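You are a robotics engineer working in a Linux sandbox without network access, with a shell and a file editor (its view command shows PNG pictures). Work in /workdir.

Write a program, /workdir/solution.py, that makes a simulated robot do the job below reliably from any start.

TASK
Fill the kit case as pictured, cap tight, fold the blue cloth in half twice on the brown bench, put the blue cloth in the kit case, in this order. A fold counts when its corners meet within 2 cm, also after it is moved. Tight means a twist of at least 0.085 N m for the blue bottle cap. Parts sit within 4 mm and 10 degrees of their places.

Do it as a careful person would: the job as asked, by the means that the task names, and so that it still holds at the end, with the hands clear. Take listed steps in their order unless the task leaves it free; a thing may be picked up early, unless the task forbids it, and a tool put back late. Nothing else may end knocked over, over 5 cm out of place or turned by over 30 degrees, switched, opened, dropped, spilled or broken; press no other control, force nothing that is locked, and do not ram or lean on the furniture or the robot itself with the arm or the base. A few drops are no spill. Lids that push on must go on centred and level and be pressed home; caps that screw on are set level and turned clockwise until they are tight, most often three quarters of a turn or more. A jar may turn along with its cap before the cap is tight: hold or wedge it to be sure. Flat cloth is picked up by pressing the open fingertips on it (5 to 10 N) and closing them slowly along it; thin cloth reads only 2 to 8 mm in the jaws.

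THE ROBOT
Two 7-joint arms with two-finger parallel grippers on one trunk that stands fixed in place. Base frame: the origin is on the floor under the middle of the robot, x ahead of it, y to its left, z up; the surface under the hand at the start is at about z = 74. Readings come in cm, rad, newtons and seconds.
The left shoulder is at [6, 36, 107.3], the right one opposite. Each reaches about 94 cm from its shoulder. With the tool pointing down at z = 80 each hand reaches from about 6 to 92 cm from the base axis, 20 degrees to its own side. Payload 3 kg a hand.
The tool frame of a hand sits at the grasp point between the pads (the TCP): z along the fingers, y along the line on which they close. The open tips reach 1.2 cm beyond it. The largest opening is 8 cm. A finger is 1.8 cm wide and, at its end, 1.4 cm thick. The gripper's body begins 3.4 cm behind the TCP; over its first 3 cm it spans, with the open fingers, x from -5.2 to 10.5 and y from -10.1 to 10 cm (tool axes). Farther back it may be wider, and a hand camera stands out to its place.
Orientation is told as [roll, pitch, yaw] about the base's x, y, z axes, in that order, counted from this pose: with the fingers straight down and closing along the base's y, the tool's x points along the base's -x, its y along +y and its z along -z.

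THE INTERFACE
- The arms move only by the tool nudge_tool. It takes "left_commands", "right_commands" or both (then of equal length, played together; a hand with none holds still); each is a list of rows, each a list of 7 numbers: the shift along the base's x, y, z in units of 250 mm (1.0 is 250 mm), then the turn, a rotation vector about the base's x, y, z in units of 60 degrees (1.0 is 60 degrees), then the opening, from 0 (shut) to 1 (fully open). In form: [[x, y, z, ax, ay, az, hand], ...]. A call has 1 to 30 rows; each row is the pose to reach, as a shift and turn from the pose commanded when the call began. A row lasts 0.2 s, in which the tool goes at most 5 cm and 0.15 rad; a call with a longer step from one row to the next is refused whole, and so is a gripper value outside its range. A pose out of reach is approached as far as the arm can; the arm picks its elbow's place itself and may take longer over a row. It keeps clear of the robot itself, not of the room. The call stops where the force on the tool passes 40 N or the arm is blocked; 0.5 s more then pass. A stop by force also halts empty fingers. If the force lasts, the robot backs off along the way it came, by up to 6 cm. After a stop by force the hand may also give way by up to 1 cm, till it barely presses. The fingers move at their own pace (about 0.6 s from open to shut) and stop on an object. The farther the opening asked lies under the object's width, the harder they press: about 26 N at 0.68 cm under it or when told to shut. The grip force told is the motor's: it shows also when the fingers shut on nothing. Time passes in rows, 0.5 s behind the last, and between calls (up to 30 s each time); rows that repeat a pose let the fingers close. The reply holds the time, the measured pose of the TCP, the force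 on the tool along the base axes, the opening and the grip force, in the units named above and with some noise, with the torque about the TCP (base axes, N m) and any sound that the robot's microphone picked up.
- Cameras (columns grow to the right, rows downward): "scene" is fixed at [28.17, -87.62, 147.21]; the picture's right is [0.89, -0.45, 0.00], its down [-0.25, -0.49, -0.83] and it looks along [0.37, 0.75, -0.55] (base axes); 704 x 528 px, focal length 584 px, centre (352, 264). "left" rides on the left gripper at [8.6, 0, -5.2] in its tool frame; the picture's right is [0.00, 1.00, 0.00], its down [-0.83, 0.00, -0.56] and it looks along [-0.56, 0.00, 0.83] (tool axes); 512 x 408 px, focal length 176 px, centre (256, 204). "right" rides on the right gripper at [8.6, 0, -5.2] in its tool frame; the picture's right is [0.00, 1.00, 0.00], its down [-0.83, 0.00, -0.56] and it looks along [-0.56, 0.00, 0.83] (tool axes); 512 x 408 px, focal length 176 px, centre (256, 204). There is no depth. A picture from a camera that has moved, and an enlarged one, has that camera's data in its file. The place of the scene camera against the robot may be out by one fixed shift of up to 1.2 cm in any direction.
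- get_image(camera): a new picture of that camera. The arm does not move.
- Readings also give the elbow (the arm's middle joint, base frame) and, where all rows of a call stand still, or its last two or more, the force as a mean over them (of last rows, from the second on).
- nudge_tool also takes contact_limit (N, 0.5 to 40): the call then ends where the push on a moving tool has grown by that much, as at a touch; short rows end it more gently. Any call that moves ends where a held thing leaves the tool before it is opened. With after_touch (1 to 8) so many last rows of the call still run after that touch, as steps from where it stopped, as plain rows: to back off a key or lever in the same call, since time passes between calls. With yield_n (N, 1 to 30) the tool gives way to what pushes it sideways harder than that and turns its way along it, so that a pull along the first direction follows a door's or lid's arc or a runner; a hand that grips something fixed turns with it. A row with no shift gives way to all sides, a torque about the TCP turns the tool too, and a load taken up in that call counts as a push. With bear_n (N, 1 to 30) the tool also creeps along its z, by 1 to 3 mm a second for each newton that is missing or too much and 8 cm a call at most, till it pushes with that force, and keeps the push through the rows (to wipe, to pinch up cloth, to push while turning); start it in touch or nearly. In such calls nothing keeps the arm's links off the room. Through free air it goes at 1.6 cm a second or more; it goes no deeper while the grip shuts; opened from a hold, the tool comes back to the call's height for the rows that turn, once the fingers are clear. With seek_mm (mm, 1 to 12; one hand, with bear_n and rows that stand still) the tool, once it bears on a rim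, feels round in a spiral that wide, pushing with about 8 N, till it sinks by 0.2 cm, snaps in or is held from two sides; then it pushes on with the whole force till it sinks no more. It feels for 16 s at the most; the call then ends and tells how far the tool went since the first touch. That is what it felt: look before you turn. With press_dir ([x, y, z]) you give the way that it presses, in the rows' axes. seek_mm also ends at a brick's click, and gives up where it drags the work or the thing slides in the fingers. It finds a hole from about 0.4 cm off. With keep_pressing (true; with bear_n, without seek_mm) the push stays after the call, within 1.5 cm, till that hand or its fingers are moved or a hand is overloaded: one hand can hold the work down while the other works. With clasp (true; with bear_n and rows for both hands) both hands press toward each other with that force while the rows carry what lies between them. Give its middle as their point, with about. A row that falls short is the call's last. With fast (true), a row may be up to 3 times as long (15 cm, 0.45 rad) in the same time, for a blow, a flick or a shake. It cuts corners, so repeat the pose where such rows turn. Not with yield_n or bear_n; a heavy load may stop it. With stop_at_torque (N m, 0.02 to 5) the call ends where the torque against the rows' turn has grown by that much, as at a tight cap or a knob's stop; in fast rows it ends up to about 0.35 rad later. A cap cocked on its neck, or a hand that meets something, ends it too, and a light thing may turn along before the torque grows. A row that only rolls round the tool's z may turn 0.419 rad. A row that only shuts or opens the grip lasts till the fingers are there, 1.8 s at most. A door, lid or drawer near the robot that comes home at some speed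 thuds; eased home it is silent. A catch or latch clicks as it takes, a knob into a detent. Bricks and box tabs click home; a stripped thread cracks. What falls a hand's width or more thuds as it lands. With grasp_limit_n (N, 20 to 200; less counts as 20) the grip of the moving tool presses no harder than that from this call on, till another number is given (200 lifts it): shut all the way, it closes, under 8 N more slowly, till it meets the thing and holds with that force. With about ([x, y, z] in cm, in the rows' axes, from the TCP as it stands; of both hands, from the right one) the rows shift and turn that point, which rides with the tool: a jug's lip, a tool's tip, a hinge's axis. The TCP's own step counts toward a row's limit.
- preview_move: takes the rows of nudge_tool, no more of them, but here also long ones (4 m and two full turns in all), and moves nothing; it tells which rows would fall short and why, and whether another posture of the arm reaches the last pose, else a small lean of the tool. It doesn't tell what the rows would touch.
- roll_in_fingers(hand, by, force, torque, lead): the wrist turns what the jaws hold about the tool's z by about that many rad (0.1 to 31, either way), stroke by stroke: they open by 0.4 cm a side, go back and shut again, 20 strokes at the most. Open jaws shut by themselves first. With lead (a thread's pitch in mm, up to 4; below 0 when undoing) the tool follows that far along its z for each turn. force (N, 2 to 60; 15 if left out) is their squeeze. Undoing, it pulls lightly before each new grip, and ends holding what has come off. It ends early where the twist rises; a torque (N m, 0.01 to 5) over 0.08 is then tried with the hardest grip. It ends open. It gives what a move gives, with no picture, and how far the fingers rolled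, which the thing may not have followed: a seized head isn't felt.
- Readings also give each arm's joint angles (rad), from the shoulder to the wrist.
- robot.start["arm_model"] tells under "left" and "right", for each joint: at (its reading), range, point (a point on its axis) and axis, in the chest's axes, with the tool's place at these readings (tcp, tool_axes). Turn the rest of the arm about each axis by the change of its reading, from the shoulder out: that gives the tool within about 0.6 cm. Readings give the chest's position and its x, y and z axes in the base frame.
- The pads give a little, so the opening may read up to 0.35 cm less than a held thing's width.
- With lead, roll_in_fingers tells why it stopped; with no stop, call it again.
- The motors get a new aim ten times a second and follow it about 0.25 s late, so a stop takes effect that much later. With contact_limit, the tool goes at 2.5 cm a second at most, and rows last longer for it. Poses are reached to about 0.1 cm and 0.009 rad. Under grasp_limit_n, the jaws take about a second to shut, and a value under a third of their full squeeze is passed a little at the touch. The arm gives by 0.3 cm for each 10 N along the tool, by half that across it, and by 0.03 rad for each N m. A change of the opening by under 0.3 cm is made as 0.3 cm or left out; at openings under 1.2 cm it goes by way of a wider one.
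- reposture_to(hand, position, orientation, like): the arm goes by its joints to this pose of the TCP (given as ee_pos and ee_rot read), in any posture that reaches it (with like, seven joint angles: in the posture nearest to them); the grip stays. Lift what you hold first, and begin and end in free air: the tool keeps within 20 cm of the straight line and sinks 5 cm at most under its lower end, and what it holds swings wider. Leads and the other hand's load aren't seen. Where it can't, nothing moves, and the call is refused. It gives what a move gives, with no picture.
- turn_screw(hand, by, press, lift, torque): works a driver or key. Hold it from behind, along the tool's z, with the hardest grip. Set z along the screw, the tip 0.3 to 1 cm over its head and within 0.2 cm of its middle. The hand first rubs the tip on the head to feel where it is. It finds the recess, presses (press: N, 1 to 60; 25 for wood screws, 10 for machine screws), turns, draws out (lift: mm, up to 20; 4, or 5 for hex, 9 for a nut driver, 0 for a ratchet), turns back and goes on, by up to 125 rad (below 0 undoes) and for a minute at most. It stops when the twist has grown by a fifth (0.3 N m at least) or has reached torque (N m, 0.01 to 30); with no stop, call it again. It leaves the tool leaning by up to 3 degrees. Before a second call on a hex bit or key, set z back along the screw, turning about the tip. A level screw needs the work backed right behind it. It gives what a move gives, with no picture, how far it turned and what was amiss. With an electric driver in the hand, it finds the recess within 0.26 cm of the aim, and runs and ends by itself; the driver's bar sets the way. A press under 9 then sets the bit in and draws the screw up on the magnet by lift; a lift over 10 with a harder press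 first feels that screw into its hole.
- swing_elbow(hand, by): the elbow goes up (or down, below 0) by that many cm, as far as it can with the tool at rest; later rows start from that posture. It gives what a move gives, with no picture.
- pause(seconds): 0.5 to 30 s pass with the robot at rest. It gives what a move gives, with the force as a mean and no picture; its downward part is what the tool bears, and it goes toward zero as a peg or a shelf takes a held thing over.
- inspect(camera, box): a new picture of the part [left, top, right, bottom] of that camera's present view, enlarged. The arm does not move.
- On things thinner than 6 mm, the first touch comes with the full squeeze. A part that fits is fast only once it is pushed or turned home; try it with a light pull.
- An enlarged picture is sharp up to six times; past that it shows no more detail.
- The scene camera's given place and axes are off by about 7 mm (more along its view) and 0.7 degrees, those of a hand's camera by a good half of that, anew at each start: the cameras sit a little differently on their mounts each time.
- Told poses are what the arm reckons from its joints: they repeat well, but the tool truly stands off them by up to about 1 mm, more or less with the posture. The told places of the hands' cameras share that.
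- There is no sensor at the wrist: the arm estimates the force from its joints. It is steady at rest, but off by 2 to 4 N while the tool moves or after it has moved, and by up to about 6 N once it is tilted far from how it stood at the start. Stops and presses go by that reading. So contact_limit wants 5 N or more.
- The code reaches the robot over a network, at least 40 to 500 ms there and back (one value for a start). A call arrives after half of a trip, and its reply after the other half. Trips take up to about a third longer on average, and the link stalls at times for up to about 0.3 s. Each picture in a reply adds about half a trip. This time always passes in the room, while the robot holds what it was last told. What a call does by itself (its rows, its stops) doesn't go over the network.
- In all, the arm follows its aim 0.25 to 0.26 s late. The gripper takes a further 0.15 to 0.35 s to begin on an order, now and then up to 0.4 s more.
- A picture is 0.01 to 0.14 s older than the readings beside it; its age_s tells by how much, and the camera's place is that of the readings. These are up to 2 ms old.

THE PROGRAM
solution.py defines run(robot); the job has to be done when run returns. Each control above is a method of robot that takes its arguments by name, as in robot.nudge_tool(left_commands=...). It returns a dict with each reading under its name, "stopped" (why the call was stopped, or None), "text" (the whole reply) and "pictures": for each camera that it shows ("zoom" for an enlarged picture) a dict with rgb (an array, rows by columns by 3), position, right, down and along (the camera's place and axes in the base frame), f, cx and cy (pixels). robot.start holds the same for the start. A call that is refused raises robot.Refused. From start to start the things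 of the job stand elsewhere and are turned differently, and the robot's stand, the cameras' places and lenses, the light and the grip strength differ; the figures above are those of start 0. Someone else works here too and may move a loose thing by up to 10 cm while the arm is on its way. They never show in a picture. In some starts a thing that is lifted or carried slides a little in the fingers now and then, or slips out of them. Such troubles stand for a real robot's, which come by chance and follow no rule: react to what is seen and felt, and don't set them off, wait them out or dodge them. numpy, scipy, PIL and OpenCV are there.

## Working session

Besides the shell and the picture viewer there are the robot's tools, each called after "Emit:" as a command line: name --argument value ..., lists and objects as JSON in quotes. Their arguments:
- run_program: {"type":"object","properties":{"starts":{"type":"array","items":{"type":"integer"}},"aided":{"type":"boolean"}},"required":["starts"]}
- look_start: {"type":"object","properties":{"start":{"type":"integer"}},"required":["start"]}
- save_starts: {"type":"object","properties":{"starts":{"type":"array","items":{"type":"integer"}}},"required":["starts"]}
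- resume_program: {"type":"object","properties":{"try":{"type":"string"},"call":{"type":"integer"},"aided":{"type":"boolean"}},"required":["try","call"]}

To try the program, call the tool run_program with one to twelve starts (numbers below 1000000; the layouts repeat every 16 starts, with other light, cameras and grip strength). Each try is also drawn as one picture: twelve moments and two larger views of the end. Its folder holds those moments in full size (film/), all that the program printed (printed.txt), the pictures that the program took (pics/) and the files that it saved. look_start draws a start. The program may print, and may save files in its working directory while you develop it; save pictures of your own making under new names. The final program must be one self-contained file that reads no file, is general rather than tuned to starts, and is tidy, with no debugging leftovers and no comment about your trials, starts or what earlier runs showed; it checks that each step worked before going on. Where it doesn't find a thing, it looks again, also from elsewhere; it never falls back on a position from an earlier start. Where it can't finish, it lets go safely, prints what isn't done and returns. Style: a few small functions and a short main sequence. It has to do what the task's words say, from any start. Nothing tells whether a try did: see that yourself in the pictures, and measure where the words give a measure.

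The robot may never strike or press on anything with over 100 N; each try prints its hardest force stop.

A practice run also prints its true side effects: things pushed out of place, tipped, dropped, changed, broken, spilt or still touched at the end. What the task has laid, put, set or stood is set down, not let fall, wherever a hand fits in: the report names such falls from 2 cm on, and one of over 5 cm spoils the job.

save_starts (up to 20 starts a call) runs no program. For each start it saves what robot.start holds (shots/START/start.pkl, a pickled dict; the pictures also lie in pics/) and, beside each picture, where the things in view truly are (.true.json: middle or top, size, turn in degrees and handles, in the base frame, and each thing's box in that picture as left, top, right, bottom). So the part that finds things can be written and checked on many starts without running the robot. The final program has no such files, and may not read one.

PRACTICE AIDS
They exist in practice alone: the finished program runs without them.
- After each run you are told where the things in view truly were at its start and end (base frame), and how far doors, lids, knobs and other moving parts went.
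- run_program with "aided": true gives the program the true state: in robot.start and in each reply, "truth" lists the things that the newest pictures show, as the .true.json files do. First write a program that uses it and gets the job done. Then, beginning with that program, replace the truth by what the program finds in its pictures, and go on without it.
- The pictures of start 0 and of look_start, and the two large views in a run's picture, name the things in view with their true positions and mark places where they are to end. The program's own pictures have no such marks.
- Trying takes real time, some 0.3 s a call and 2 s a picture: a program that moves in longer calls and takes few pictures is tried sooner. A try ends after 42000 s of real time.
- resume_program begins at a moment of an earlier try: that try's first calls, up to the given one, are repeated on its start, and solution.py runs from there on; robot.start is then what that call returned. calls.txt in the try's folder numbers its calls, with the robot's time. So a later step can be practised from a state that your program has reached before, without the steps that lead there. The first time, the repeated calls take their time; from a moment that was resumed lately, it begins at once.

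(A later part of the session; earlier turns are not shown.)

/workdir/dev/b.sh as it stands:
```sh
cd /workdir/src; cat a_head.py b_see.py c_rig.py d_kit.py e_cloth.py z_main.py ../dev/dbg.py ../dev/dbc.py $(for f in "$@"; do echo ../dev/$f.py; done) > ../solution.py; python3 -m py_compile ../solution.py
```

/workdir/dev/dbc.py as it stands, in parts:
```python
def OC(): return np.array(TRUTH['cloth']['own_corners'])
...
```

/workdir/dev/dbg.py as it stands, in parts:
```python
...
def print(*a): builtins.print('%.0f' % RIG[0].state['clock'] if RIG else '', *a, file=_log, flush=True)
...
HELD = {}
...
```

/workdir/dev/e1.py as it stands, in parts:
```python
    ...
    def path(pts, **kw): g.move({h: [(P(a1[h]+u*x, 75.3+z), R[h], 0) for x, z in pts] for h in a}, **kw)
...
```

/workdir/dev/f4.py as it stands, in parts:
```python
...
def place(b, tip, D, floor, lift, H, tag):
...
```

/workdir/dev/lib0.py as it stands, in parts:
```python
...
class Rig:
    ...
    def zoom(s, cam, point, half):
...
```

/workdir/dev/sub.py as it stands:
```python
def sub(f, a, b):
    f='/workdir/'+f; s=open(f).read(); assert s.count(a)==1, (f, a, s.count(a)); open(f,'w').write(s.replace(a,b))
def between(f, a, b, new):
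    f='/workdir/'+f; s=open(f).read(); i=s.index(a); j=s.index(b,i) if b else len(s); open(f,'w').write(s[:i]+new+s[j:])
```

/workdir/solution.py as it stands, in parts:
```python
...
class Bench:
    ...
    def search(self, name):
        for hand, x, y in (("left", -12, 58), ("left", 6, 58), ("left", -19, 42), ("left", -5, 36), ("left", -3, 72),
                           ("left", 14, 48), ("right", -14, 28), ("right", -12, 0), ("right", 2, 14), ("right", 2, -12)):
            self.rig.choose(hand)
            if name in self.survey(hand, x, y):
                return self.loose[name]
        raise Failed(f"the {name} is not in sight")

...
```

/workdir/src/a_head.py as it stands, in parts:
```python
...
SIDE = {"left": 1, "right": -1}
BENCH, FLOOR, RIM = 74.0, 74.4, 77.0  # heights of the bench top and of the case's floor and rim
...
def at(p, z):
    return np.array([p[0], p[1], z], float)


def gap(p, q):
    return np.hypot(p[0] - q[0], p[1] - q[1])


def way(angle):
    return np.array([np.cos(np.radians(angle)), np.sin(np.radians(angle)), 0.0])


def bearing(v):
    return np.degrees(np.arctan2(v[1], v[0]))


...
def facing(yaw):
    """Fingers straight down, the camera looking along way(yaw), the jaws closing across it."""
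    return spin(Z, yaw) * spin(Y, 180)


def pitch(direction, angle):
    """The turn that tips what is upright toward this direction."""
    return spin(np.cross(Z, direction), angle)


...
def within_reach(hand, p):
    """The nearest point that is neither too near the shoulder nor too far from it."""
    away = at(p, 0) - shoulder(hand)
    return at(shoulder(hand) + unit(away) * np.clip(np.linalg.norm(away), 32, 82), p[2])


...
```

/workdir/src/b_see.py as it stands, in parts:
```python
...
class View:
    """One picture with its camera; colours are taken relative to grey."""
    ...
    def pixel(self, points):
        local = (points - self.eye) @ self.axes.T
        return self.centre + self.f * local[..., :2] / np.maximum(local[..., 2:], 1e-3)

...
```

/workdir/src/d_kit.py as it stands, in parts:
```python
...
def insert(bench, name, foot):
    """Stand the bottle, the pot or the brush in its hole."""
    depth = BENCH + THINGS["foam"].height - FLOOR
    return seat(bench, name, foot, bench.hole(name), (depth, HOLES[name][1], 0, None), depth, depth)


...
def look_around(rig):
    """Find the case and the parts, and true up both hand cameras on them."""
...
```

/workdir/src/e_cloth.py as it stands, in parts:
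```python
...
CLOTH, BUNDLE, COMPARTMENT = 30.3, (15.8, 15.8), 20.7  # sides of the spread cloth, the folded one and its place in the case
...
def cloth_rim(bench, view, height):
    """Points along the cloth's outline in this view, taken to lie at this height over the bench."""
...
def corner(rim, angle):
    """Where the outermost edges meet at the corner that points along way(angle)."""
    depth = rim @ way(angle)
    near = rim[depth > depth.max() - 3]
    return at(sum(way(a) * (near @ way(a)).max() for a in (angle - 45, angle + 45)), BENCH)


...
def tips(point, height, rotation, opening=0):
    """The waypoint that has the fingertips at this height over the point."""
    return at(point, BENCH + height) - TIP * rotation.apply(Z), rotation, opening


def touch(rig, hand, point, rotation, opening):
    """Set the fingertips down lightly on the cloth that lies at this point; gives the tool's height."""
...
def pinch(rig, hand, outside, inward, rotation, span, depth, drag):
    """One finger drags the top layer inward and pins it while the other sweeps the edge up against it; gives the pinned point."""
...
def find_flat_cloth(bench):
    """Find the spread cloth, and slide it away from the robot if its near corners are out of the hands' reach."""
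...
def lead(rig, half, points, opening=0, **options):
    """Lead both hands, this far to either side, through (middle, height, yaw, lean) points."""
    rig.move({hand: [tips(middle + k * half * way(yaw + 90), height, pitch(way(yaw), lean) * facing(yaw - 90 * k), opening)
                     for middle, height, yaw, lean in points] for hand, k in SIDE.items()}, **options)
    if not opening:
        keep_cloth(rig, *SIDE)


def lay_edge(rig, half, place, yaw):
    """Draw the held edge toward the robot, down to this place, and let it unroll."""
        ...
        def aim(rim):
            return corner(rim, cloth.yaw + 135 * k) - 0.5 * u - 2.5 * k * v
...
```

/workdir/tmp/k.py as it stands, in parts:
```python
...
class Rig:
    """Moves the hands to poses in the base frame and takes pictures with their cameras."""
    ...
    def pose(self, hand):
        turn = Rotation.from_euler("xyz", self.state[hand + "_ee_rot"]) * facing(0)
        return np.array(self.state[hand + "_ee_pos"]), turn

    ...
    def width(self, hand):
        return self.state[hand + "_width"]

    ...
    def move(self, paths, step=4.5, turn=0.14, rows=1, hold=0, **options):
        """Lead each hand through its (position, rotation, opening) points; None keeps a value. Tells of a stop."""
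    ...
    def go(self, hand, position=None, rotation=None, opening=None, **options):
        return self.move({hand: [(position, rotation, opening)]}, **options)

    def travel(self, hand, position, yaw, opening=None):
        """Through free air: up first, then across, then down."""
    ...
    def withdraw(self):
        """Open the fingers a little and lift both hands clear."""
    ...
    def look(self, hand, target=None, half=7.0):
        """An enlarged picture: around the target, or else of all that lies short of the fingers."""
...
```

View /workdir/tmp/a.png

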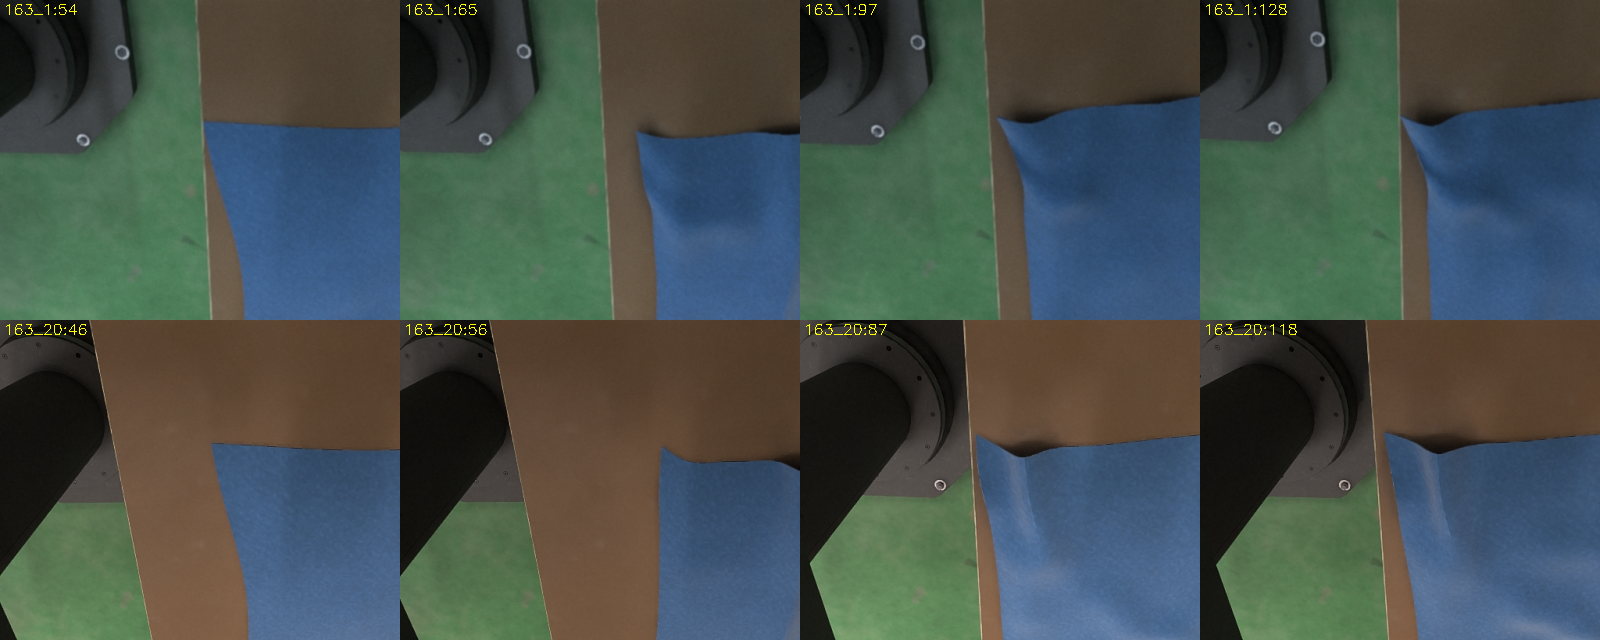

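```bash
cd /workdir && ls runs/163_start20/pics | tail -3; cat dev/r.py; sed -n '44,70p' runs/163_start20/calls.txt | awk '{printf "%s:%s:%s  ", $1,$2,$NF}'
```

```text
196_zoom.png
197_zoom.json
197_zoom.png

def run(robot):
    s = robot.start; p = np.array(s['left_ee_pos']); print(p, s['left_ee_rot'], s['left_joint angles'], s['left_elbow'])
    for d in ((0, 0, -4), (0, 0, -6), (0, 0, -8.8), (0, 0, -12), (1, 0, -8.8), (2, 0, -8.8), (3, 0, -8.8), (-2, 0, -8.8)):
        print(d, robot.preview_move(left_commands=[[*(np.array(d) / 25), 0, 0, 0, 0.7]])['text'][:230].replace('\n', ' '))
    r = robot.nudge_tool(left_commands=[[0, 0, -4.4 / 25, 0, 0, 0, .74], [0, 0, -8.75 / 25, 0, 0, 0, .74]], contact_limit=8); print(r['text'][:900])
44:75.7:nudge_tool  45:79.9:nudge_tool  46:80.0:inspect  47:81.2:nudge_tool  48:83.6:nudge_tool  49:86.2:nudge_tool  50:89.6:nudge_tool  51:90.8:nudge_tool  52:92.2:nudge_tool  53:94.0:nudge_tool  54:97.0:nudge_tool  55:98.9:nudge_tool  56:99.0:inspect  57:100.2:nudge_tool  58:102.7:nudge_tool  59:105.0:nudge_tool  60:106.5:nudge_tool  61:109.5:nudge_tool  62:110.7:nudge_tool  63:111.9:nudge_tool  64:117.0:nudge_tool  65:122.2:nudge_tool  66:122.3:inspect  67:122.5:inspect  68:127.8:nudge_tool  69:131.6:nudge_tool  70:133.8:nudge_tool  
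```

```bash
cd /workdir && cat > dev/r.py <<'E'

def run(robot):
    robot.start['pictures'] = {h: robot.get_image(camera=h)['pictures'][h] for h in SIDE}
    rig = Rig(robot); rig.aim['right'] = (*rig.aim['right'][:2], 0); rig.aim['left'] = (*rig.aim['left'][:2], 0)
    p, rotation = rig.pose('left'); pin = at(p, BENCH); inward = X; hand = 'left'
    def show(tag):
        rig.look('left', pin, 7); rig.look('right', pin, 6); print(tag, OC()[0] - pin, rig.pose('left')[0] - pin, rig.width('left'))
    show('missed')
    rig.go(hand, *tips(pin - 0.5 * inward, 1.3, pitch(inward, -12) * rotation), rows=4); show('lifted')
    outward = -inward; q = pin - 0.5 * inward
    rig.go(hand, *tips(q + 2.25 * outward, 1.5, rotation, 4), rows=4, hold=2); show('opened')
    for beyond, height in ((4.25, 1.2), (4.25, 4), (0, 11)):
        rig.go(hand, *tips(q + beyond * outward, height, rotation, 4), step=1.2); show('brush')
E
sh dev/b.sh r
```

```text
(no output)
```

Emit:
resume_program --try "163_start20" --call 51 --aided true

```text
start 20: the program ran to its end; ended at 100 s after 19 calls; force stops 0; side effects: silver cloth is still touched; picture: runs/164_start20/film.png
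truly, at the start (base frame, cm): silver dip bottle middle [42.5, 38.1, 77.6], turned -62.0 degrees; red polish pot middle [51.6, 26.2, 76.1], turned -141.0 degrees; round brush middle [58.8, 34.0, 79.2], turned 97.0 degrees; blue bottle cap middle [57.8, 26.9, 74.8], turned -94.0 degrees; white pot lid middle [41.2, 30.7, 74.5], turned 141.0 degrees; blue cloth middle [49.1, 2.2, 74.0], its own corners [[33.4, 17.9, 74.1], [33.5, -12.4, 74.1], [63.8, -12.9, 74.1], [63.8, 17.4, 74.1]], 100% lying open; brown bench top [64.0, 3.0, 74.0], turned -90.0 degrees; kit case top [46.0, -27.0, 74.4], turned -90.0 degrees; brush block middle [58.8, 34.0, 75.2], turned -83.0 degrees; kit case middle [49.0, -27.0, 75.5], turned -90.0 degrees
truly, at the end (base frame, cm): blue cloth middle [49.4, 2.0, 74.1], its own corners [[35.5, 17.2, 74.1], [36.8, -12.2, 74.3], [63.9, -12.8, 74.1], [63.4, 17.5, 74.1]], 98% lying open; brown bench top [64.0, 3.0, 74.0], turned -90.0 degrees; kit case top [46.0, -27.0, 74.4], turned -90.0 degrees; kit case middle [49.0, -27.0, 75.5], turned -90.0 degrees
```

```bash
cd /workdir && cat runs/164*/log.txt; cat > dev/ps.py <<'E'
import sys,glob,cv2,numpy as np
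W=int(sys.argv[1]); cols=1600//W
fs=sorted(glob.glob(f'/workdir/runs/{sys.argv[2]}*/pics/*zoom.png'))
if len(sys.argv)>3: fs=[fs[int(i)] for i in sys.argv[3].split(',')]
ims=[cv2.resize(cv2.imread(f),(W,W*4//5),interpolation=cv2.INTER_AREA) for f in fs]
cols=min(cols,len(ims))
while len(ims)%cols: ims.append(ims[0]*0)
cv2.imwrite('/workdir/tmp/a.png',np.vstack([np.hstack(ims[i:i+cols]) for i in range(0,len(ims),cols)]))
E
python3 dev/ps.py 400 164 0,2,4,10,1,3,5,11
```

```text
91 missed [-1.63  2.44  0.1 ] [0.   0.   1.52] 0.0
93 lifted [-1.63  2.44  0.1 ] [-0.74  0.06  2.5 ] 0.0
95 opened [-1.63  2.44  0.1 ] [-2.77 -0.02  2.76] 4.0
96 brush [-1.63  2.44  0.1 ] [-4.72  0.    2.48] 4.0
98 brush [-1.63  2.44  0.1 ] [-4.78  0.04  5.29] 4.0
100 brush [-1.63  2.44  0.1 ] [-0.51 -0.02 12.25] 4.0
```

View /workdir/tmp/a.png

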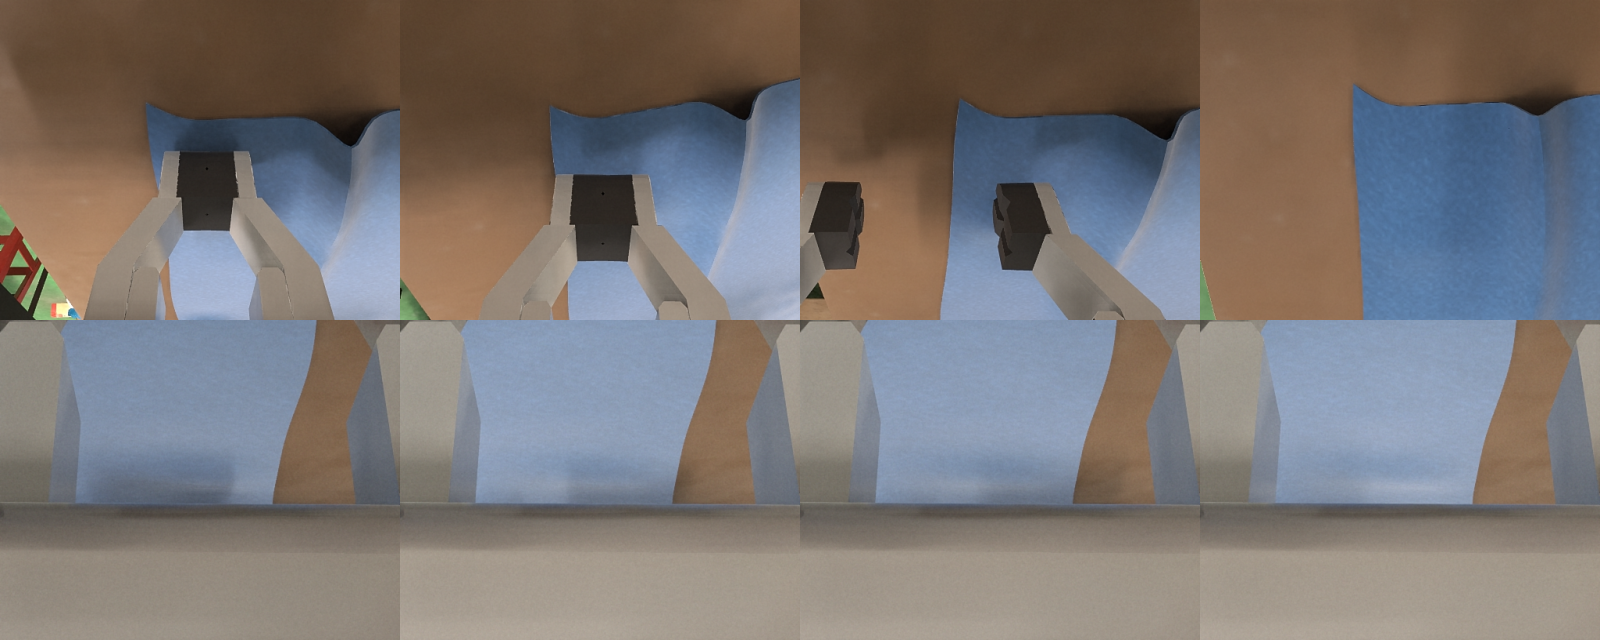

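```bash
cd /workdir && cat > dev/r.py <<'E'

def run(robot):
    robot.start['pictures'] = {h: robot.get_image(camera=h)['pictures'][h] for h in SIDE}
    rig = Rig(robot); rig.aim['right'] = (*rig.aim['right'][:2], 0); rig.aim['left'] = (*rig.aim['left'][:2], 0)
    def show(tag):
        p = rig.pose('left')[0]; rig.look('left', p - Z, 7); print(tag, OC()[0] - p, OC()[1] - rig.pose('right')[0], rig.width('left'))
        s = robot.get_image(camera='scene')['pictures']['scene']; u, v = View(s, np.ones(3), np.zeros(6)).pixel(p - 2 * Z)
        robot.inspect(camera='scene', box=[int(u - 60), int(v - 45), int(u + 60), int(v + 45)])
    show('pinched')
    for dz in (3, 10, 17):
        rig.move({h: [(rig.aim[h][0] + dz * Z, None, 0)] for h in SIDE}, step=2.5, hold=3); show('up')
E
sh dev/b.sh r
```

```text
(no output)
```

Emit:
resume_program --try "163_start20" --call 62 --aided true

```text
start 20: the program ran to its end; ended at 119 s after 17 calls; force stops 0; side effects: silver cloth is still touched; picture: runs/165_start20/film.png
truly, at the start (base frame, cm): silver dip bottle middle [42.5, 38.1, 77.6], turned -62.0 degrees; red polish pot middle [51.6, 26.2, 76.1], turned -141.0 degrees; round brush middle [58.8, 34.0, 79.2], turned 97.0 degrees; blue bottle cap middle [57.8, 26.9, 74.8], turned -94.0 degrees; white pot lid middle [41.2, 30.7, 74.5], turned 141.0 degrees; blue cloth middle [49.1, 2.2, 74.0], its own corners [[33.4, 17.9, 74.1], [33.5, -12.4, 74.1], [63.8, -12.9, 74.1], [63.8, 17.4, 74.1]], 100% lying open; brown bench top [64.0, 3.0, 74.0], turned -90.0 degrees; kit case top [46.0, -27.0, 74.4], turned -90.0 degrees; brush block middle [58.8, 34.0, 75.2], turned -83.0 degrees; kit case middle [49.0, -27.0, 75.5], turned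 -90.0 degrees
truly, at the end (base frame, cm): silver dip bottle middle [42.5, 38.1, 77.6], turned -62.0 degrees; red polish pot middle [51.6, 26.2, 76.1], turned -141.0 degrees; round brush middle [58.8, 34.0, 79.2], turned 97.0 degrees; blue bottle cap middle [57.8, 26.9, 74.8], turned -94.0 degrees; white pot lid middle [41.2, 30.7, 74.5], turned 141.0 degrees; blue cloth middle [39.2, 2.6, 92.6], its own corners [[39.0, 16.7, 103.2], [37.2, -12.3, 104.4], [37.8, -10.7, 76.9], [38.7, 16.1, 79.0]], 12% lying open; brown bench top [64.0, 3.0, 74.0], turned -90.0 degrees; kit case top [46.0, -27.0, 74.4], turned -90.0 degrees; kit case middle [49.0, -27.0, 75.5], turned -90.0 degrees; brush block middle [58.8, 34.0, 75.2], turned -83.0 degrees
```

```bash
cd /workdir && cat runs/165*/log.txt; python3 dev/ps.py 400 165 0,2,4,6,1,3,5,7
```

```text
111 pinched [-0.04  2.67 -1.54] [-0.64 -2.35 -1.3 ] 0.26
113 up [-0.23  2.16 -2.32] [-0.38 -2.43 -1.31] 0.26
116 up [-0.27  2.13 -2.38] [-0.28 -2.47 -1.25] 0.26
119 up [-0.27  2.1  -2.32] [-0.19 -2.43 -1.19] 0.26
```

View /workdir/tmp/a.png

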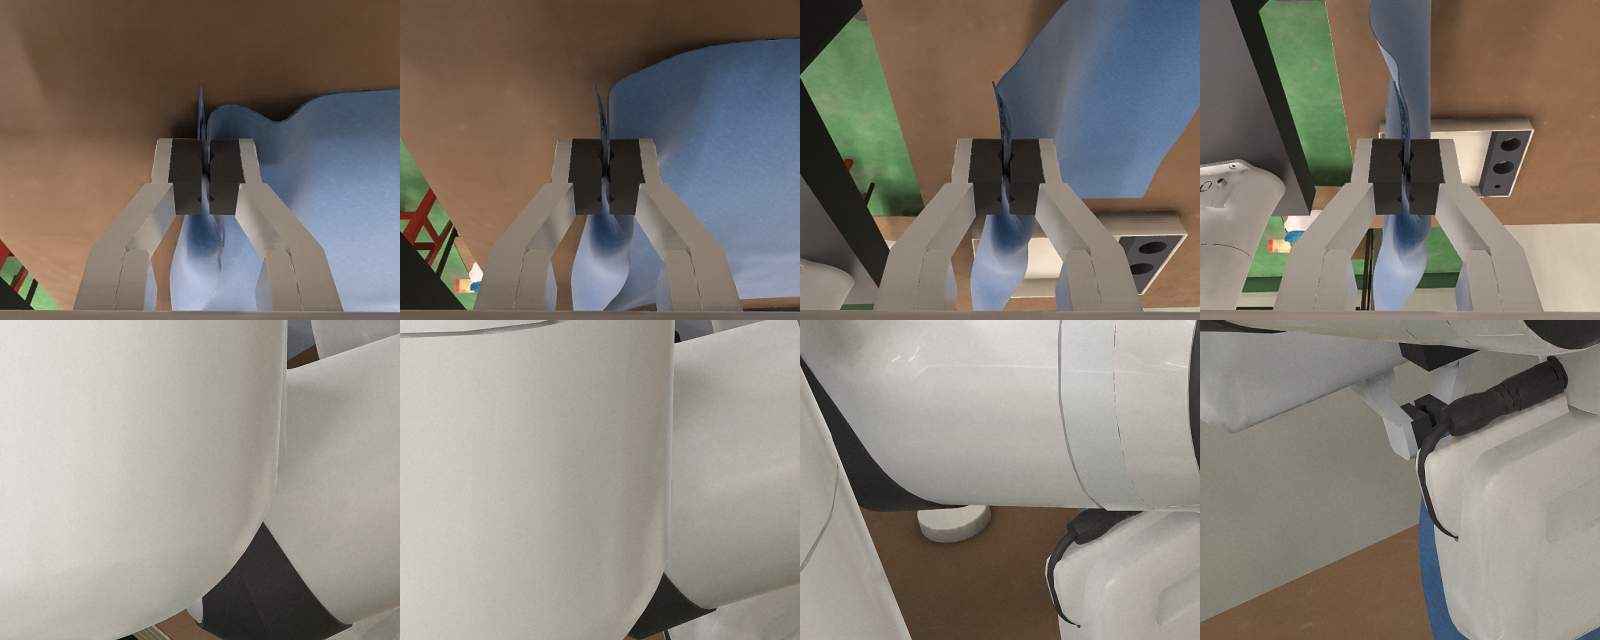

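```bash
cd /workdir && cat > dev/t_w2.py <<'E'
import glob,re,numpy as np,collections
G=collections.defaultdict(list)
for d in sorted(glob.glob('/workdir/runs/[01][0-9][0-9]_*')):
    try: L=open(d+'/log.txt').read().split('\n'); src=open(d+'/solution.py').read()
    except: continue
    w={}
    for l in L:
        if 'f1err' in l or 'LAY' in l: break
        m=re.search(r'shut #\d+ (left|right) (.*?)([\d.]+)$',l)
        if m and m[1] not in w: w[m[1]]=(float(m[3]),m[2])
    m=re.search(r'PINCHES = \{1: (\(.*?\))',src); t=re.search(r'pitch\(u, (-?[\d.]+)\) \* facing\(cloth',src)
    for h,x in w.items(): G[d.split('/')[-1][:3]+' '+(m[1] if m else '')+' '+(t[1] if t else '')].append((h[0],)+x)
for k,v in G.items():
    if len(v)>=8: print(k,len(v),'bad',[a[0]+a[2]+str(a[1]) for a in v if not 0.16<a[1]<0.3])
E
python3 dev/t_w2.py; grep -n -A22 "^def pinch" dev/fallback_100.py; ls dev
```

```text
048   24 bad ['l0.0']
050   24 bad ['l0.05']
051 (4.5, 0, 0.1) -0.5 14 bad ['r0.11', 'r0.0']
064 (4.5, 0, 0.1) -0.5 12 bad ['l0.0']
068 (4.5, 0, 0.1) -0.5 24 bad ['l0.12', 'l0.0']
071 (4.5, 0, 0.1) -0.5 22 bad ['r0.03']
082 (4.5, 0, 0.1) -0.5 24 bad ['r0.0', 'r0.0']
092 (4.5, 0, 0.1) -0.5 24 bad ['l0.0']
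097 (4.5, 0, 0, 0.1) -0.5 24 bad ['l0.0', 'r0.11', 'l0.07', 'l0.09']
100 (4.5, 0, 0.1) -0.5 22 bad ['l0.0', 'l0.0']
106 (4.5, 0, 0.1) -0.5 24 bad ['r0.0', 'l0.0']
107 (4.5, 0, 0.1) -0.5 8 bad []
123 (4.5, 0, 0.1) -0.5 24 bad ['r0.0']
132 (4.5, 0, 0.1) -0.5 24 bad ['l0.0', 'l0.12']
133 (4.5, 0, 0.1) -0.5 24 bad ['l0.0', 'r0.1']
144 (4.5, 0, 0.1) -0.5 24 bad ['l0.0']
148 (4.5, 0, 0.1) -0.5 24 bad ['l0.0']
149 (4.5, 0, 0.1) -0.5 24 bad ['l0.11']
151 (4.5, 0, 0, 0.1) -0.5 24 bad ['l0.0', 'l0.16', 'l0.06']
152 (4.5, 0, 0, 0.1) -0.5 24 bad ['l0.0', 'l0.16', 'l0.0']
153 (4.5, 0, 0, 0.1) -0.5 24 bad ['l0.0', 'r0.08', 'l0.0']
154 (4.5, 0, 0, 0.1) -0.5 24 bad []
155 (4.5, 0, 0, 0.1) -0.5 24 bad ['l0.0']
156 (4.5, 0, 0, 0.1) -0.5 24 bad ['l0.15']
159 (4.5, 0, 0, 0.1) -0.5 23 bad ['r0.0', 'r0.0']
160 (4.5, 0, 0, 0.1) -0.5 12 bad ['r0.0', 'l0.0', 'r0.0', 'l0.0', 'r0.0', 'l0.0', 'r0.0', 'l0.0', 'r0.0', 'l0.0', 'r0.0', 'l0.0']
162 (4.5, 0, 0, 0.1) -1 22 bad ['lt1.0/0.15=0.36']
163 (4.5, 0, 0, 0.1, 0.3) -1 24 bad ['lt1.2/0.10=0.15', 'rt0.7/0.19=0.0', 'lt0.7/0.07=0.0']
995:def pinch(rig, hand, outside, inward, rotation, span, depth):
996-    """One finger pins the cloth while the other sweeps the edge up against it; gives the pinned point."""
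997-    pin, opening = outside + span * inward, span
998-    z = touch(rig, hand, pin - span / 2 * inward, rotation, span) - depth
999-    for ease in np.arange(0, 0.2, 0.025):
1000-        closing = [(at(pin - w / 2 * inward, z + ease), rotation, w) for w in np.linspace(opening, 0, 2 + int(2 * opening))]
1001-        if not rig.move({hand: closing}, hold=3, contact_limit=14 + 40 * depth):
1002-            break
1003-        opening = rig.width(hand)
1004-    rig.go(hand, at(pin, z + depth + 0.3), rotation, 0, hold=2)
1005-    return pin
1006-
1007-
1008-def catch(bench, hand, near, aim, inward, rotation, layers):
1009-    """Look closely at the cloth and pinch it where aim(rim) says: deeper after a miss, wider if a kink jams the jaws."""
1010-    rig, (span, depth, height) = bench.rig, PINCHES[layers]
1011-    for deeper in (0, 0.04, 0.08, 0.12):
1012-        rig.travel(hand, at(near + 2 * inward, 86), bearing(rotation.apply(-X)), span)
1013-        outside = aim(cloth_rim(bench, hand, near, height))
1014-        if gap(outside, near) > 3.5:
1015-            raise Slipped("the cloth is not where it was")
1016-        pin = pinch(rig, hand, outside, inward, rotation, span, depth + deeper)
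1017-        if rig.width(hand) > P['jam'] and span < 7:
b.sh
c.sh
c1.sh
col.py
d.py
d2.py
dbc.py
dbg.py
e1.py
e10.py
e11.py
e12.py
e13.py
e14.py
e15.py
e2.py
e3.py
e4.py
e5.py
e6.py
e7.py
e8.py
e9.py
e_cloth_v1.py
e_cloth_v2.py
e_cloth_v3.py
e_cloth_v4.py
e_cloth_v5.py
e_cloth_v6.py
e_cloth_v7.py
e_cloth_v8.py
e_head.py
f.sh
f1.py
f2.py
f3.py
f4.py
f5.py
f6.py
fallback_100.py
film.py
full.py
g1.py
g2.py
grid.py
h0.py
h1.py
h10.py
h11.py
h12.py
h13.py
h14.py
h15.py
h16.py
h17.py
h2.py
h3.py
h4.py
h5.py
h6.py
h7.py
h8.py
h9.py
j.sh
k.sh
kit.py
l.sh
l2.sh
l8.py
last.py
lastn.py
lib0.py
logs.sh
m.py
mk.py
multi.py
n1.py
n2.py
n3.py
n4.py
n5.py
o1.py
o2.py
o3.py
o4.py
o5.py
o6.py
o7.py
off.py
pk.py
pp.py
ps.py
r.py
r.sh
r1.py
sh.py
sheet.py
side.py
sub.py
t.sh
t1.py
t2.py
t3.py
t4.py
t5.py
t_m.py
t_pk.py
t_pk2.py
t_w.py
t_w2.py
ta.py
table.py
u.py
u.sh
u1.py
v.py
vis.py
vs.py
w1.py
w2.py
w3.py
w4.py
w5.py
w6.py
z.py
```

```bash
cd /workdir && cat > dev/p1.py <<'E'

# (outside, span, depth, tilt)
TS = [[(-0.7, 3.5, 0.25, 0), (-0.7, 3.5, 0.25, 0.6), (-0.7, 3.5, 0.25, -0.6), (-0.7, 3.5, 0.25, 1.2), (-0.7, 3.5, 0.25, -1.2), (-0.7, 3.5, 0.1, 0)],
      [(0.5, 4.5, 0.25, -0.9), (0.5, 4.5, 0.25, -0.4), (0.5, 4.5, 0.25, -1.4), (0.5, 4.5, 0.25, 0), (0.5, 4.5, 0.25, -1.9), (0.5, 4.5, 0.12, -0.9)]]
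def run(robot):
    rig = Rig(robot); bench = look_around(rig); mm = lambda a: ' '.join('%d' % round(10 * x) for x in a)
    for out, span, depth, tilt in TS[VAR % len(TS)]:
        cloth = find_flat_cloth(bench)
        u, v, pins, note = way(cloth.yaw), way(cloth.yaw + 90), [], []
        for hand, k in reversed(SIDE.items()):
            def aim(rim): return corner(rim, cloth.yaw + 135 * k) - out * u - 2.5 * k * v
            near = aim(cloth.rim)
            for t in (tilt, TS[VAR % len(TS)][0][3], TS[VAR % len(TS)][0][3]):
                rotation = pitch(u, t) * facing(cloth.yaw - 90 * k)
                rig.travel(hand, within_reach(hand, at(near + 2 * u, 86)), bearing(rotation.apply(-X)), span)
                n = rig.robot.n
                pin = pinch(rig, hand, aim(cloth_rim(bench, rig.look(hand, near, 9), 0.1)), u, rotation, span, depth, 0)
                note.append('%s#%d+%d %s=%s' % (hand[0], rig.robot.n, rig.robot.n - n - 6, HELD['t'], rig.width(hand)))
                if rig.width(hand) > 0.1: break
            pins.append(pin)
        half, start, drop = gap(*pins) / 2, sum(pins) / 2 + 4 * u, CLOTH - 3
        foot = at((max(bench.foam.place[0] - 22, 30), bench.foam.place[1] + 30.5), BENCH)
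        def stages(*points): return [(foot + ahead * X, height, 0, lean) for ahead, height, lean in points]
        lead(rig, half, [(sum(pins) / 2, 3, cloth.yaw, 0), (start, 15, cloth.yaw, 0), (start, drop + 3, cloth.yaw, 0), *stages((24, drop + 3, 0))], step=2.5, hold=6)
        rig.look('left'); c = OC(); pl, pr = rig.pose('left')[0], rig.pose('right')[0]
        print('TRIAL', (out, span, depth, tilt), *note, 'R', mm(c[1] - pr), mm([pr[2] - c[2][2] - 27.5]), 'L', mm(c[0] - pl), mm([pl[2] - c[3][2] - 27.5]))
        lead(rig, half, stages((24, drop + 1, 0), (16, drop - 4, 0), (4, 8, 10)), step=2)
        lay_edge(rig, half, foot - 3 * X, 0); rig.withdraw()
E
sh dev/b.sh p1
```

```text
(no output)
```

Emit:
run_program --starts '[0,10,16,26]' --aided true

```text
start 0: the program crashed; ended at 153 s after 82 calls; force stops 4, the hardest at 55 N; side effects: silver cloth is still touched; picture: runs/166_start0/film.png
truly, at the start (base frame, cm): silver dip bottle middle [71.6, 45.4, 77.6], turned 162.0 degrees; red polish pot middle [42.6, 40.7, 76.1], turned 57.0 degrees; round brush middle [70.7, 36.8, 79.2], turned 89.0 degrees; blue bottle cap middle [42.3, 31.1, 74.8], turned 29.0 degrees; white pot lid middle [52.6, 33.1, 74.5], turned 79.0 degrees; blue cloth middle [51.8, 6.5, 74.0], its own corners [[35.5, 21.6, 74.1], [36.8, -8.7, 74.1], [67.1, -8.0, 74.1], [65.9, 22.2, 74.1]], 100% lying open; brown bench top [64.0, 8.0, 74.0], turned -90.0 degrees; kit case top [46.0, -22.0, 74.4], turned -90.0 degrees; brush block middle [70.7, 36.8, 75.2], turned -91.0 degrees; kit case middle [49.0, -22.0, 75.5], turned -90.0 degrees
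truly, at the end (base frame, cm): silver dip bottle middle [71.6, 45.4, 77.6], turned 162.0 degrees; red polish pot middle [42.6, 40.7, 76.1], turned 57.0 degrees; round brush middle [70.7, 36.8, 79.2], turned 89.0 degrees; blue bottle cap middle [42.3, 31.1, 74.8], turned 29.0 degrees; white pot lid middle [52.6, 33.1, 74.5], turned 79.0 degrees; blue cloth middle [60.2, -1.7, 86.9], its own corners [[68.4, -5.0, 82.1], [62.3, -5.0, 102.0], [64.3, -6.4, 77.2], [49.5, 3.0, 74.1]], 22% lying open; brown bench top [64.0, 8.0, 74.0], turned -90.0 degrees; kit case top [46.0, -22.0, 74.4], turned -90.0 degrees; care kit leaflet middle [84.4, -3.9, 87.3], turned -85.0 degrees; brush block middle [70.7, 36.8, 75.2], turned -91.0 degrees; kit case middle [49.0, -22.0, 75.5], turned -90.0 degrees
Traceback (most recent call last):
  File "solution.py", line 1333, in run
    lead(rig, half, [(sum(pins) / 2, 3, cloth.yaw, 0), (start, 15, cloth.yaw, 0), (start, drop + 3, cloth.yaw, 0), *stages((24, drop + 3, 0))], step=2.5, hold=6)
    ~~~~^^^^^^^^^^^^^^^^^^^^^^^^^^^^^^^^^^^^^^^^^^^^^^^^^^^^^^^^^^^^^^^^^^^^^^^^^^^^^^^^^^^^^^^^^^^^^^^^^^^^^^^^^^^^^^^^^^^^^^^^^^^^^^^^^^^^^^^^^^^^^^^^^^^^^^^^^
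  File "solution.py", line 1070, in lead
    keep_cloth(rig, *SIDE)
    ~~~~~~~~~~^^^^^^^^^^^^
  File "solution.py", line 1269, in g
    r = f(*a, **k)
  File "solution.py", line 1049, in keep_cloth
    raise Slipped("the cloth is not in the fingers")
<run_path>.Slipped: the cloth is not in the fingers

start 10: the program crashed; ended at 180 s after 85 calls; force stops 3, the hardest at 86 N; side effects: silver cloth is still touched; picture: runs/166_start10/film.png
truly, at the start (base frame, cm): silver dip bottle middle [39.0, 36.8, 77.6], turned -144.0 degrees; red polish pot middle [48.9, 32.5, 76.1], turned -74.0 degrees; round brush middle [51.5, 39.3, 79.2], turned 96.0 degrees; blue bottle cap middle [42.9, 53.5, 74.8], turned 52.0 degrees; white pot lid middle [35.7, 28.7, 74.5], turned -115.0 degrees; blue cloth middle [53.0, 6.7, 74.0], its own corners [[36.9, 22.0, 74.1], [37.7, -8.2, 74.1], [68.1, -8.0, 74.1], [67.3, 22.2, 74.1]], 100% lying open; brown bench top [64.0, 8.0, 74.0], turned -90.0 degrees; kit case top [46.0, -22.0, 74.4], turned -90.0 degrees; brush block middle [51.5, 39.3, 75.2], turned -84.0 degrees; kit case middle [49.0, -22.0, 75.5], turned -90.0 degrees
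truly, at the end (base frame, cm): silver dip bottle middle [39.0, 36.8, 77.6], turned -144.0 degrees; red polish pot middle [48.9, 32.5, 76.1], turned -74.0 degrees; round brush middle [51.5, 39.3, 79.2], turned 96.0 degrees; blue bottle cap middle [42.9, 53.5, 74.8], turned 52.0 degrees; white pot lid middle [35.7, 28.7, 74.5], turned -115.0 degrees; blue cloth middle [60.0, -2.0, 86.9], its own corners [[63.3, -2.7, 81.1], [61.1, -4.8, 101.9], [63.5, -10.2, 78.6], [50.5, 5.6, 74.1]], 23% lying open; brown bench top [64.0, 8.0, 74.0], turned -90.0 degrees; kit case top [46.0, -22.0, 74.4], turned -90.0 degrees; care kit leaflet middle [82.1, 19.6, 87.3], turned -103.0 degrees; kit case middle [49.0, -22.0, 75.5], turned -90.0 degrees; brush block middle [51.5, 39.3, 75.2], turned -84.0 degrees
Traceback (most recent call last):
  File "solution.py", line 1333, in run
    lead(rig, half, [(sum(pins) / 2, 3, cloth.yaw, 0), (start, 15, cloth.yaw, 0), (start, drop + 3, cloth.yaw, 0), *stages((24, drop + 3, 0))], step=2.5, hold=6)
    ~~~~^^^^^^^^^^^^^^^^^^^^^^^^^^^^^^^^^^^^^^^^^^^^^^^^^^^^^^^^^^^^^^^^^^^^^^^^^^^^^^^^^^^^^^^^^^^^^^^^^^^^^^^^^^^^^^^^^^^^^^^^^^^^^^^^^^^^^^^^^^^^^^^^^^^^^^^^^
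  File "solution.py", line 1070, in lead
    keep_cloth(rig, *SIDE)
    ~~~~~~~~~~^^^^^^^^^^^^
  File "solution.py", line 1269, in g
    r = f(*a, **k)
  File "solution.py", line 1049, in keep_cloth
    raise Slipped("the cloth is not in the fingers")
<run_path>.Slipped: the cloth is not in the fingers

start 16: the program ran to its end; ended at 488 s after 240 calls; force stops 4, the hardest at 60 N; side effects: none; picture: runs/166_start16/film.png
truly, at the start (base frame, cm): silver dip bottle middle [71.6, 45.4, 77.6], turned 162.0 degrees; red polish pot middle [42.6, 40.7, 76.1], turned 57.0 degrees; round brush middle [70.7, 36.8, 79.2], turned 89.0 degrees; blue bottle cap middle [42.3, 31.1, 74.8], turned 29.0 degrees; white pot lid middle [52.6, 33.1, 74.5], turned 79.0 degrees; blue cloth middle [51.8, 6.5, 74.0], its own corners [[35.5, 21.6, 74.1], [36.8, -8.7, 74.1], [67.1, -8.0, 74.1], [65.9, 22.2, 74.1]], 100% lying open; brown bench top [64.0, 8.0, 74.0], turned -90.0 degrees; kit case top [46.0, -22.0, 74.4], turned -90.0 degrees; care kit leaflet middle [84.4, -3.9, 87.3], turned -85.0 degrees; kit case middle [49.0, -22.0, 75.5], turned -90.0 degrees; brush block middle [70.7, 36.8, 75.2], turned -91.0 degrees
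truly, at the end (base frame, cm): silver dip bottle middle [71.6, 45.4, 77.6], turned 162.0 degrees; red polish pot middle [42.6, 40.7, 76.1], turned 57.0 degrees; round brush middle [70.7, 36.8, 79.2], turned 89.0 degrees; blue bottle cap middle [42.3, 31.1, 74.8], turned 29.0 degrees; white pot lid middle [52.6, 33.1, 74.5], turned 79.0 degrees; blue cloth middle [45.4, 8.0, 74.1], its own corners [[30.6, 23.1, 74.2], [30.5, -6.1, 74.1], [60.1, -7.0, 74.1], [59.7, 23.2, 74.1]], 100% lying open; brown bench top [64.0, 8.0, 74.0], turned -90.0 degrees; kit case top [46.0, -22.0, 74.4], turned -90.0 degrees; kit case middle [49.0, -22.0, 75.5], turned -90.0 degrees; brush block middle [70.7, 36.8, 75.2], turned -91.0 degrees

start 26: the program ran to its end; ended at 599 s after 241 calls; force stops 7, the hardest at 87 N; side effects: none; picture: runs/166_start26/film.png
truly, at the start (base frame, cm): silver dip bottle middle [39.0, 36.7, 77.6], turned -144.0 degrees; red polish pot middle [48.9, 32.5, 76.1], turned -74.0 degrees; round brush middle [51.5, 39.3, 79.2], turned 96.0 degrees; blue bottle cap middle [42.9, 53.5, 74.8], turned 52.0 degrees; white pot lid middle [35.7, 28.6, 74.5], turned -115.0 degrees; blue cloth middle [53.0, 6.7, 74.0], its own corners [[36.9, 22.0, 74.1], [37.7, -8.2, 74.1], [68.1, -8.0, 74.1], [67.3, 22.2, 74.1]], 100% lying open; brown bench top [64.0, 8.0, 74.0], turned -90.0 degrees; kit case top [46.0, -22.0, 74.4], turned -90.0 degrees; care kit leaflet middle [82.1, 19.5, 87.3], turned -103.0 degrees; kit case middle [49.0, -22.0, 75.5], turned -90.0 degrees; brush block middle [51.5, 39.3, 75.2], turned -84.0 degrees
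truly, at the end (base frame, cm): silver dip bottle middle [39.0, 36.7, 77.6], turned -144.0 degrees; red polish pot middle [48.9, 32.5, 76.1], turned -74.0 degrees; round brush middle [51.5, 39.3, 79.2], turned 96.0 degrees; blue bottle cap middle [42.9, 53.5, 74.8], turned 52.0 degrees; white pot lid middle [35.7, 28.6, 74.5], turned -115.0 degrees; blue cloth middle [45.0, 7.5, 74.1], its own corners [[30.9, 23.3, 74.2], [30.0, -6.1, 74.3], [59.1, -8.2, 74.1], [60.1, 22.0, 74.1]], 100% lying open; brown bench top [64.0, 8.0, 74.0], turned -90.0 degrees; kit case top [46.0, -22.0, 74.4], turned -90.0 degrees; brush block middle [51.5, 39.3, 75.2], turned -84.0 degrees; kit case middle [49.0, -22.0, 75.5], turned -90.0 degrees
```

```bash
cd /workdir; cat > dev/tr.sh <<'E'
cd /workdir; for d in runs/$1_*; do echo "== ${d##*start}"; grep -E "TRIAL|STOP" $d/log.txt | cut -d' ' -f3- | sed 's/\b0\././g'; tail -1 $d/printed.txt; done
E
sh dev/tr.sh 166
```

```text
== 0
#50 stopped in row 3 (left hand): the force on the tool passed its limit at 55 N (the readings are from after the stop); the commanded
#51 stopped in row 4 (left hand): the force on the tool passed its limit at 49 N (the readings are from after the stop); the commanded
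#77 stopped in row 1 (left hand): the force on the tool passed its limit at 52 N (the readings are from after the stop); the commanded
#78 stopped in row 5 (left hand): the force on the tool passed its limit at 54 N (the readings are from after the stop); the commanded
<run_path>.Slipped: the cloth is not in the fingers
== 10
#67 stopped in row 2 (left hand): the force on the tool passed its limit at 86 N (the readings are from after the stop); the commanded
#68 stopped in row 7 (left hand): the force on the tool passed its limit at 50 N (the readings are from after the stop); the commanded
#80 stopped in row 5 (left hand): the force on the tool passed its limit at 76 N (the readings are from after the stop); the commanded
<run_path>.Slipped: the cloth is not in the fingers
== 16
(.5, 4.5, .25, -.9) r#43+0 t1.0/.08=.24 l#56+6 t1.0/.13=.21 R -5 -22 -10 10 L -6 26 -12 4
(.5, 4.5, .25, -.4) r#78+2 t0.3/.08=.2 l#92+7 t0.7/.13=.2 R -2 -26 -11 7 L -5 27 -11 4
#115 stopped in row 1 (right hand): the force on the tool passed its limit at 51 N (the readings are from after the stop); the commande
#127 stopped in row 2 (left hand): the force on the tool passed its limit at 60 N (the readings are from after the stop); the commanded
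(.5, 4.5, .25, -1.4) r#117+3 t1.3/.07=.21 l#131+7 t1.5/.11=.21 R -6 -23 -12 8 L -7 24 -10 5
#161 stopped in row 4 (left hand): the held thing left the tool; the commanded pose is now the measured one
(.5, 4.5, .25, 0) r#152+0 t0.1/.13=.24 l#164+5 t0.0/.17=.2 R -4 -24 -12 10 L -4 28 -12 4
#186 stopped in row 1 (right hand): the force on the tool passed its limit at 48 N (the readings are from after the stop); the commande
#196 stopped in row 1 (left hand): the force on the tool passed its limit at 40 N (the readings are from after the stop); the commanded
(.5, 4.5, .25, -1.9) r#188+3 t1.7/.07=.23 l#202+7 t1.9/.14=.21 R -5 -23 -11 9 L -8 24 -10 5
(.5, 4.5, .12, -.9) r#223+0 t0.7/.07=.21 l#233+3 t1.1/.13=.21 R -4 -26 -11 7 L -9 26 -11 4
== 26
#48 stopped in row 3 (right hand): the force on the tool passed its limit at 43 N (the readings are from after the stop); the commande
(.5, 4.5, .25, -.9) r#50+1 t0.7/.15=.23 l#64+7 t0.9/.12=.22 R -1 -23 -11 9 L -7 26 -13 4
#93 stopped in row 4 (left hand): the force on the tool passed its limit at 77 N (the readings are from after the stop); the commanded
(.5, 4.5, .25, -.4) r#85+0 t0.2/.16=.22 l#96+4 t0.7/.19=.2 R 0 -26 -12 8 L -7 27 -13 4
#125 stopped in row 4 (left hand): the force on the tool passed its limit at 71 N (the readings are from after the stop); the commanded
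#126 stopped in row 3 (left hand): the force on the tool passed its limit at 43 N (the readings are from after the stop); the commanded
#127 stopped in row 4 (left hand): the force on the tool passed its limit at 59 N (the readings are from after the stop); the commanded
#131 stopped in row 3 (left hand): the held thing left the tool; the commanded pose is now the measured one
(.5, 4.5, .25, -1.4) r#119+2 t1.6/.14=.22 l#133+7 t1.4/.13=.22 R -2 -26 -13 8 L -6 27 -12 3
#161 stopped in row 2 (left hand): the force on the tool passed its limit at 55 N (the readings are from after the stop); the commanded
(.5, 4.5, .25, 0) r#154+0 t0.2/.17=.23 l#166+5 t0.1/.18=.2 R -8 -23 -4 -5 L -5 27 -13 6
#194 stopped in row 3 (left hand): the force on the tool passed its limit at 87 N (the readings are from after the stop); the commanded
(.5, 4.5, .25, -1.9) r#187+0 t1.7/.13=.22 l#201+7 t1.7/.14=.23 R -1 -23 -4 -10 L -1 24 -13 8
(.5, 4.5, .12, -.9) r#222+0 t0.9/.12=.22 l#234+5 t1.0/.14=.2 R -4 -23 -6 -6 L -6 28 -13 6
```

```bash
cd /workdir && python3 - <<'E'
import sys; sys.path.insert(0,'dev')
from sub import *
between('dev/p1.py','# (outside','def run','''# (outside, span, depth, tilt, share)
TS = [[(0.5, 4.5, 0.2, t, s) for t in (-0.8, -0.3, -1.3, 0.2, -1.8)] for s in (0, 0.45)]
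def pinch1(rig, hand, outside, inward, rotation, span, depth, share):
    pin, opening = outside + span * share * inward, span
    z = touch(rig, hand, outside + span / 2 * inward, rotation, span)
    for ease in np.arange(0, 0.2, 0.025):
        closing = [(at(pin + w * (0.5 - share) * inward, z - depth + ease), rotation, w) for w in np.linspace(opening, 0, 2 + int(2 * opening))]
        if not rig.move({hand: closing}, hold=3, contact_limit=min(14 + 40 * depth, 25)):
            break
        opening = rig.width(hand)
    HELD['t'] += 'F%d' % rig.state[hand + '_contact_force'][2]
    rig.go(hand, at(pin, z + 0.3), rotation, 0, hold=2)
    return pin
''')
sub('dev/p1.py','for out, span, depth, tilt in','for out, span, depth, tilt, share in')
sub('dev/p1.py','pin = pinch(rig','pin = pinch1(rig')
sub('dev/p1.py','span, depth, 0)','span, depth, share)')
sub('dev/p1.py',"(out, span, depth, tilt), *note","out, span, depth, tilt, share, *note")
E
sh dev/b.sh p1
```

```text
(no output)
```

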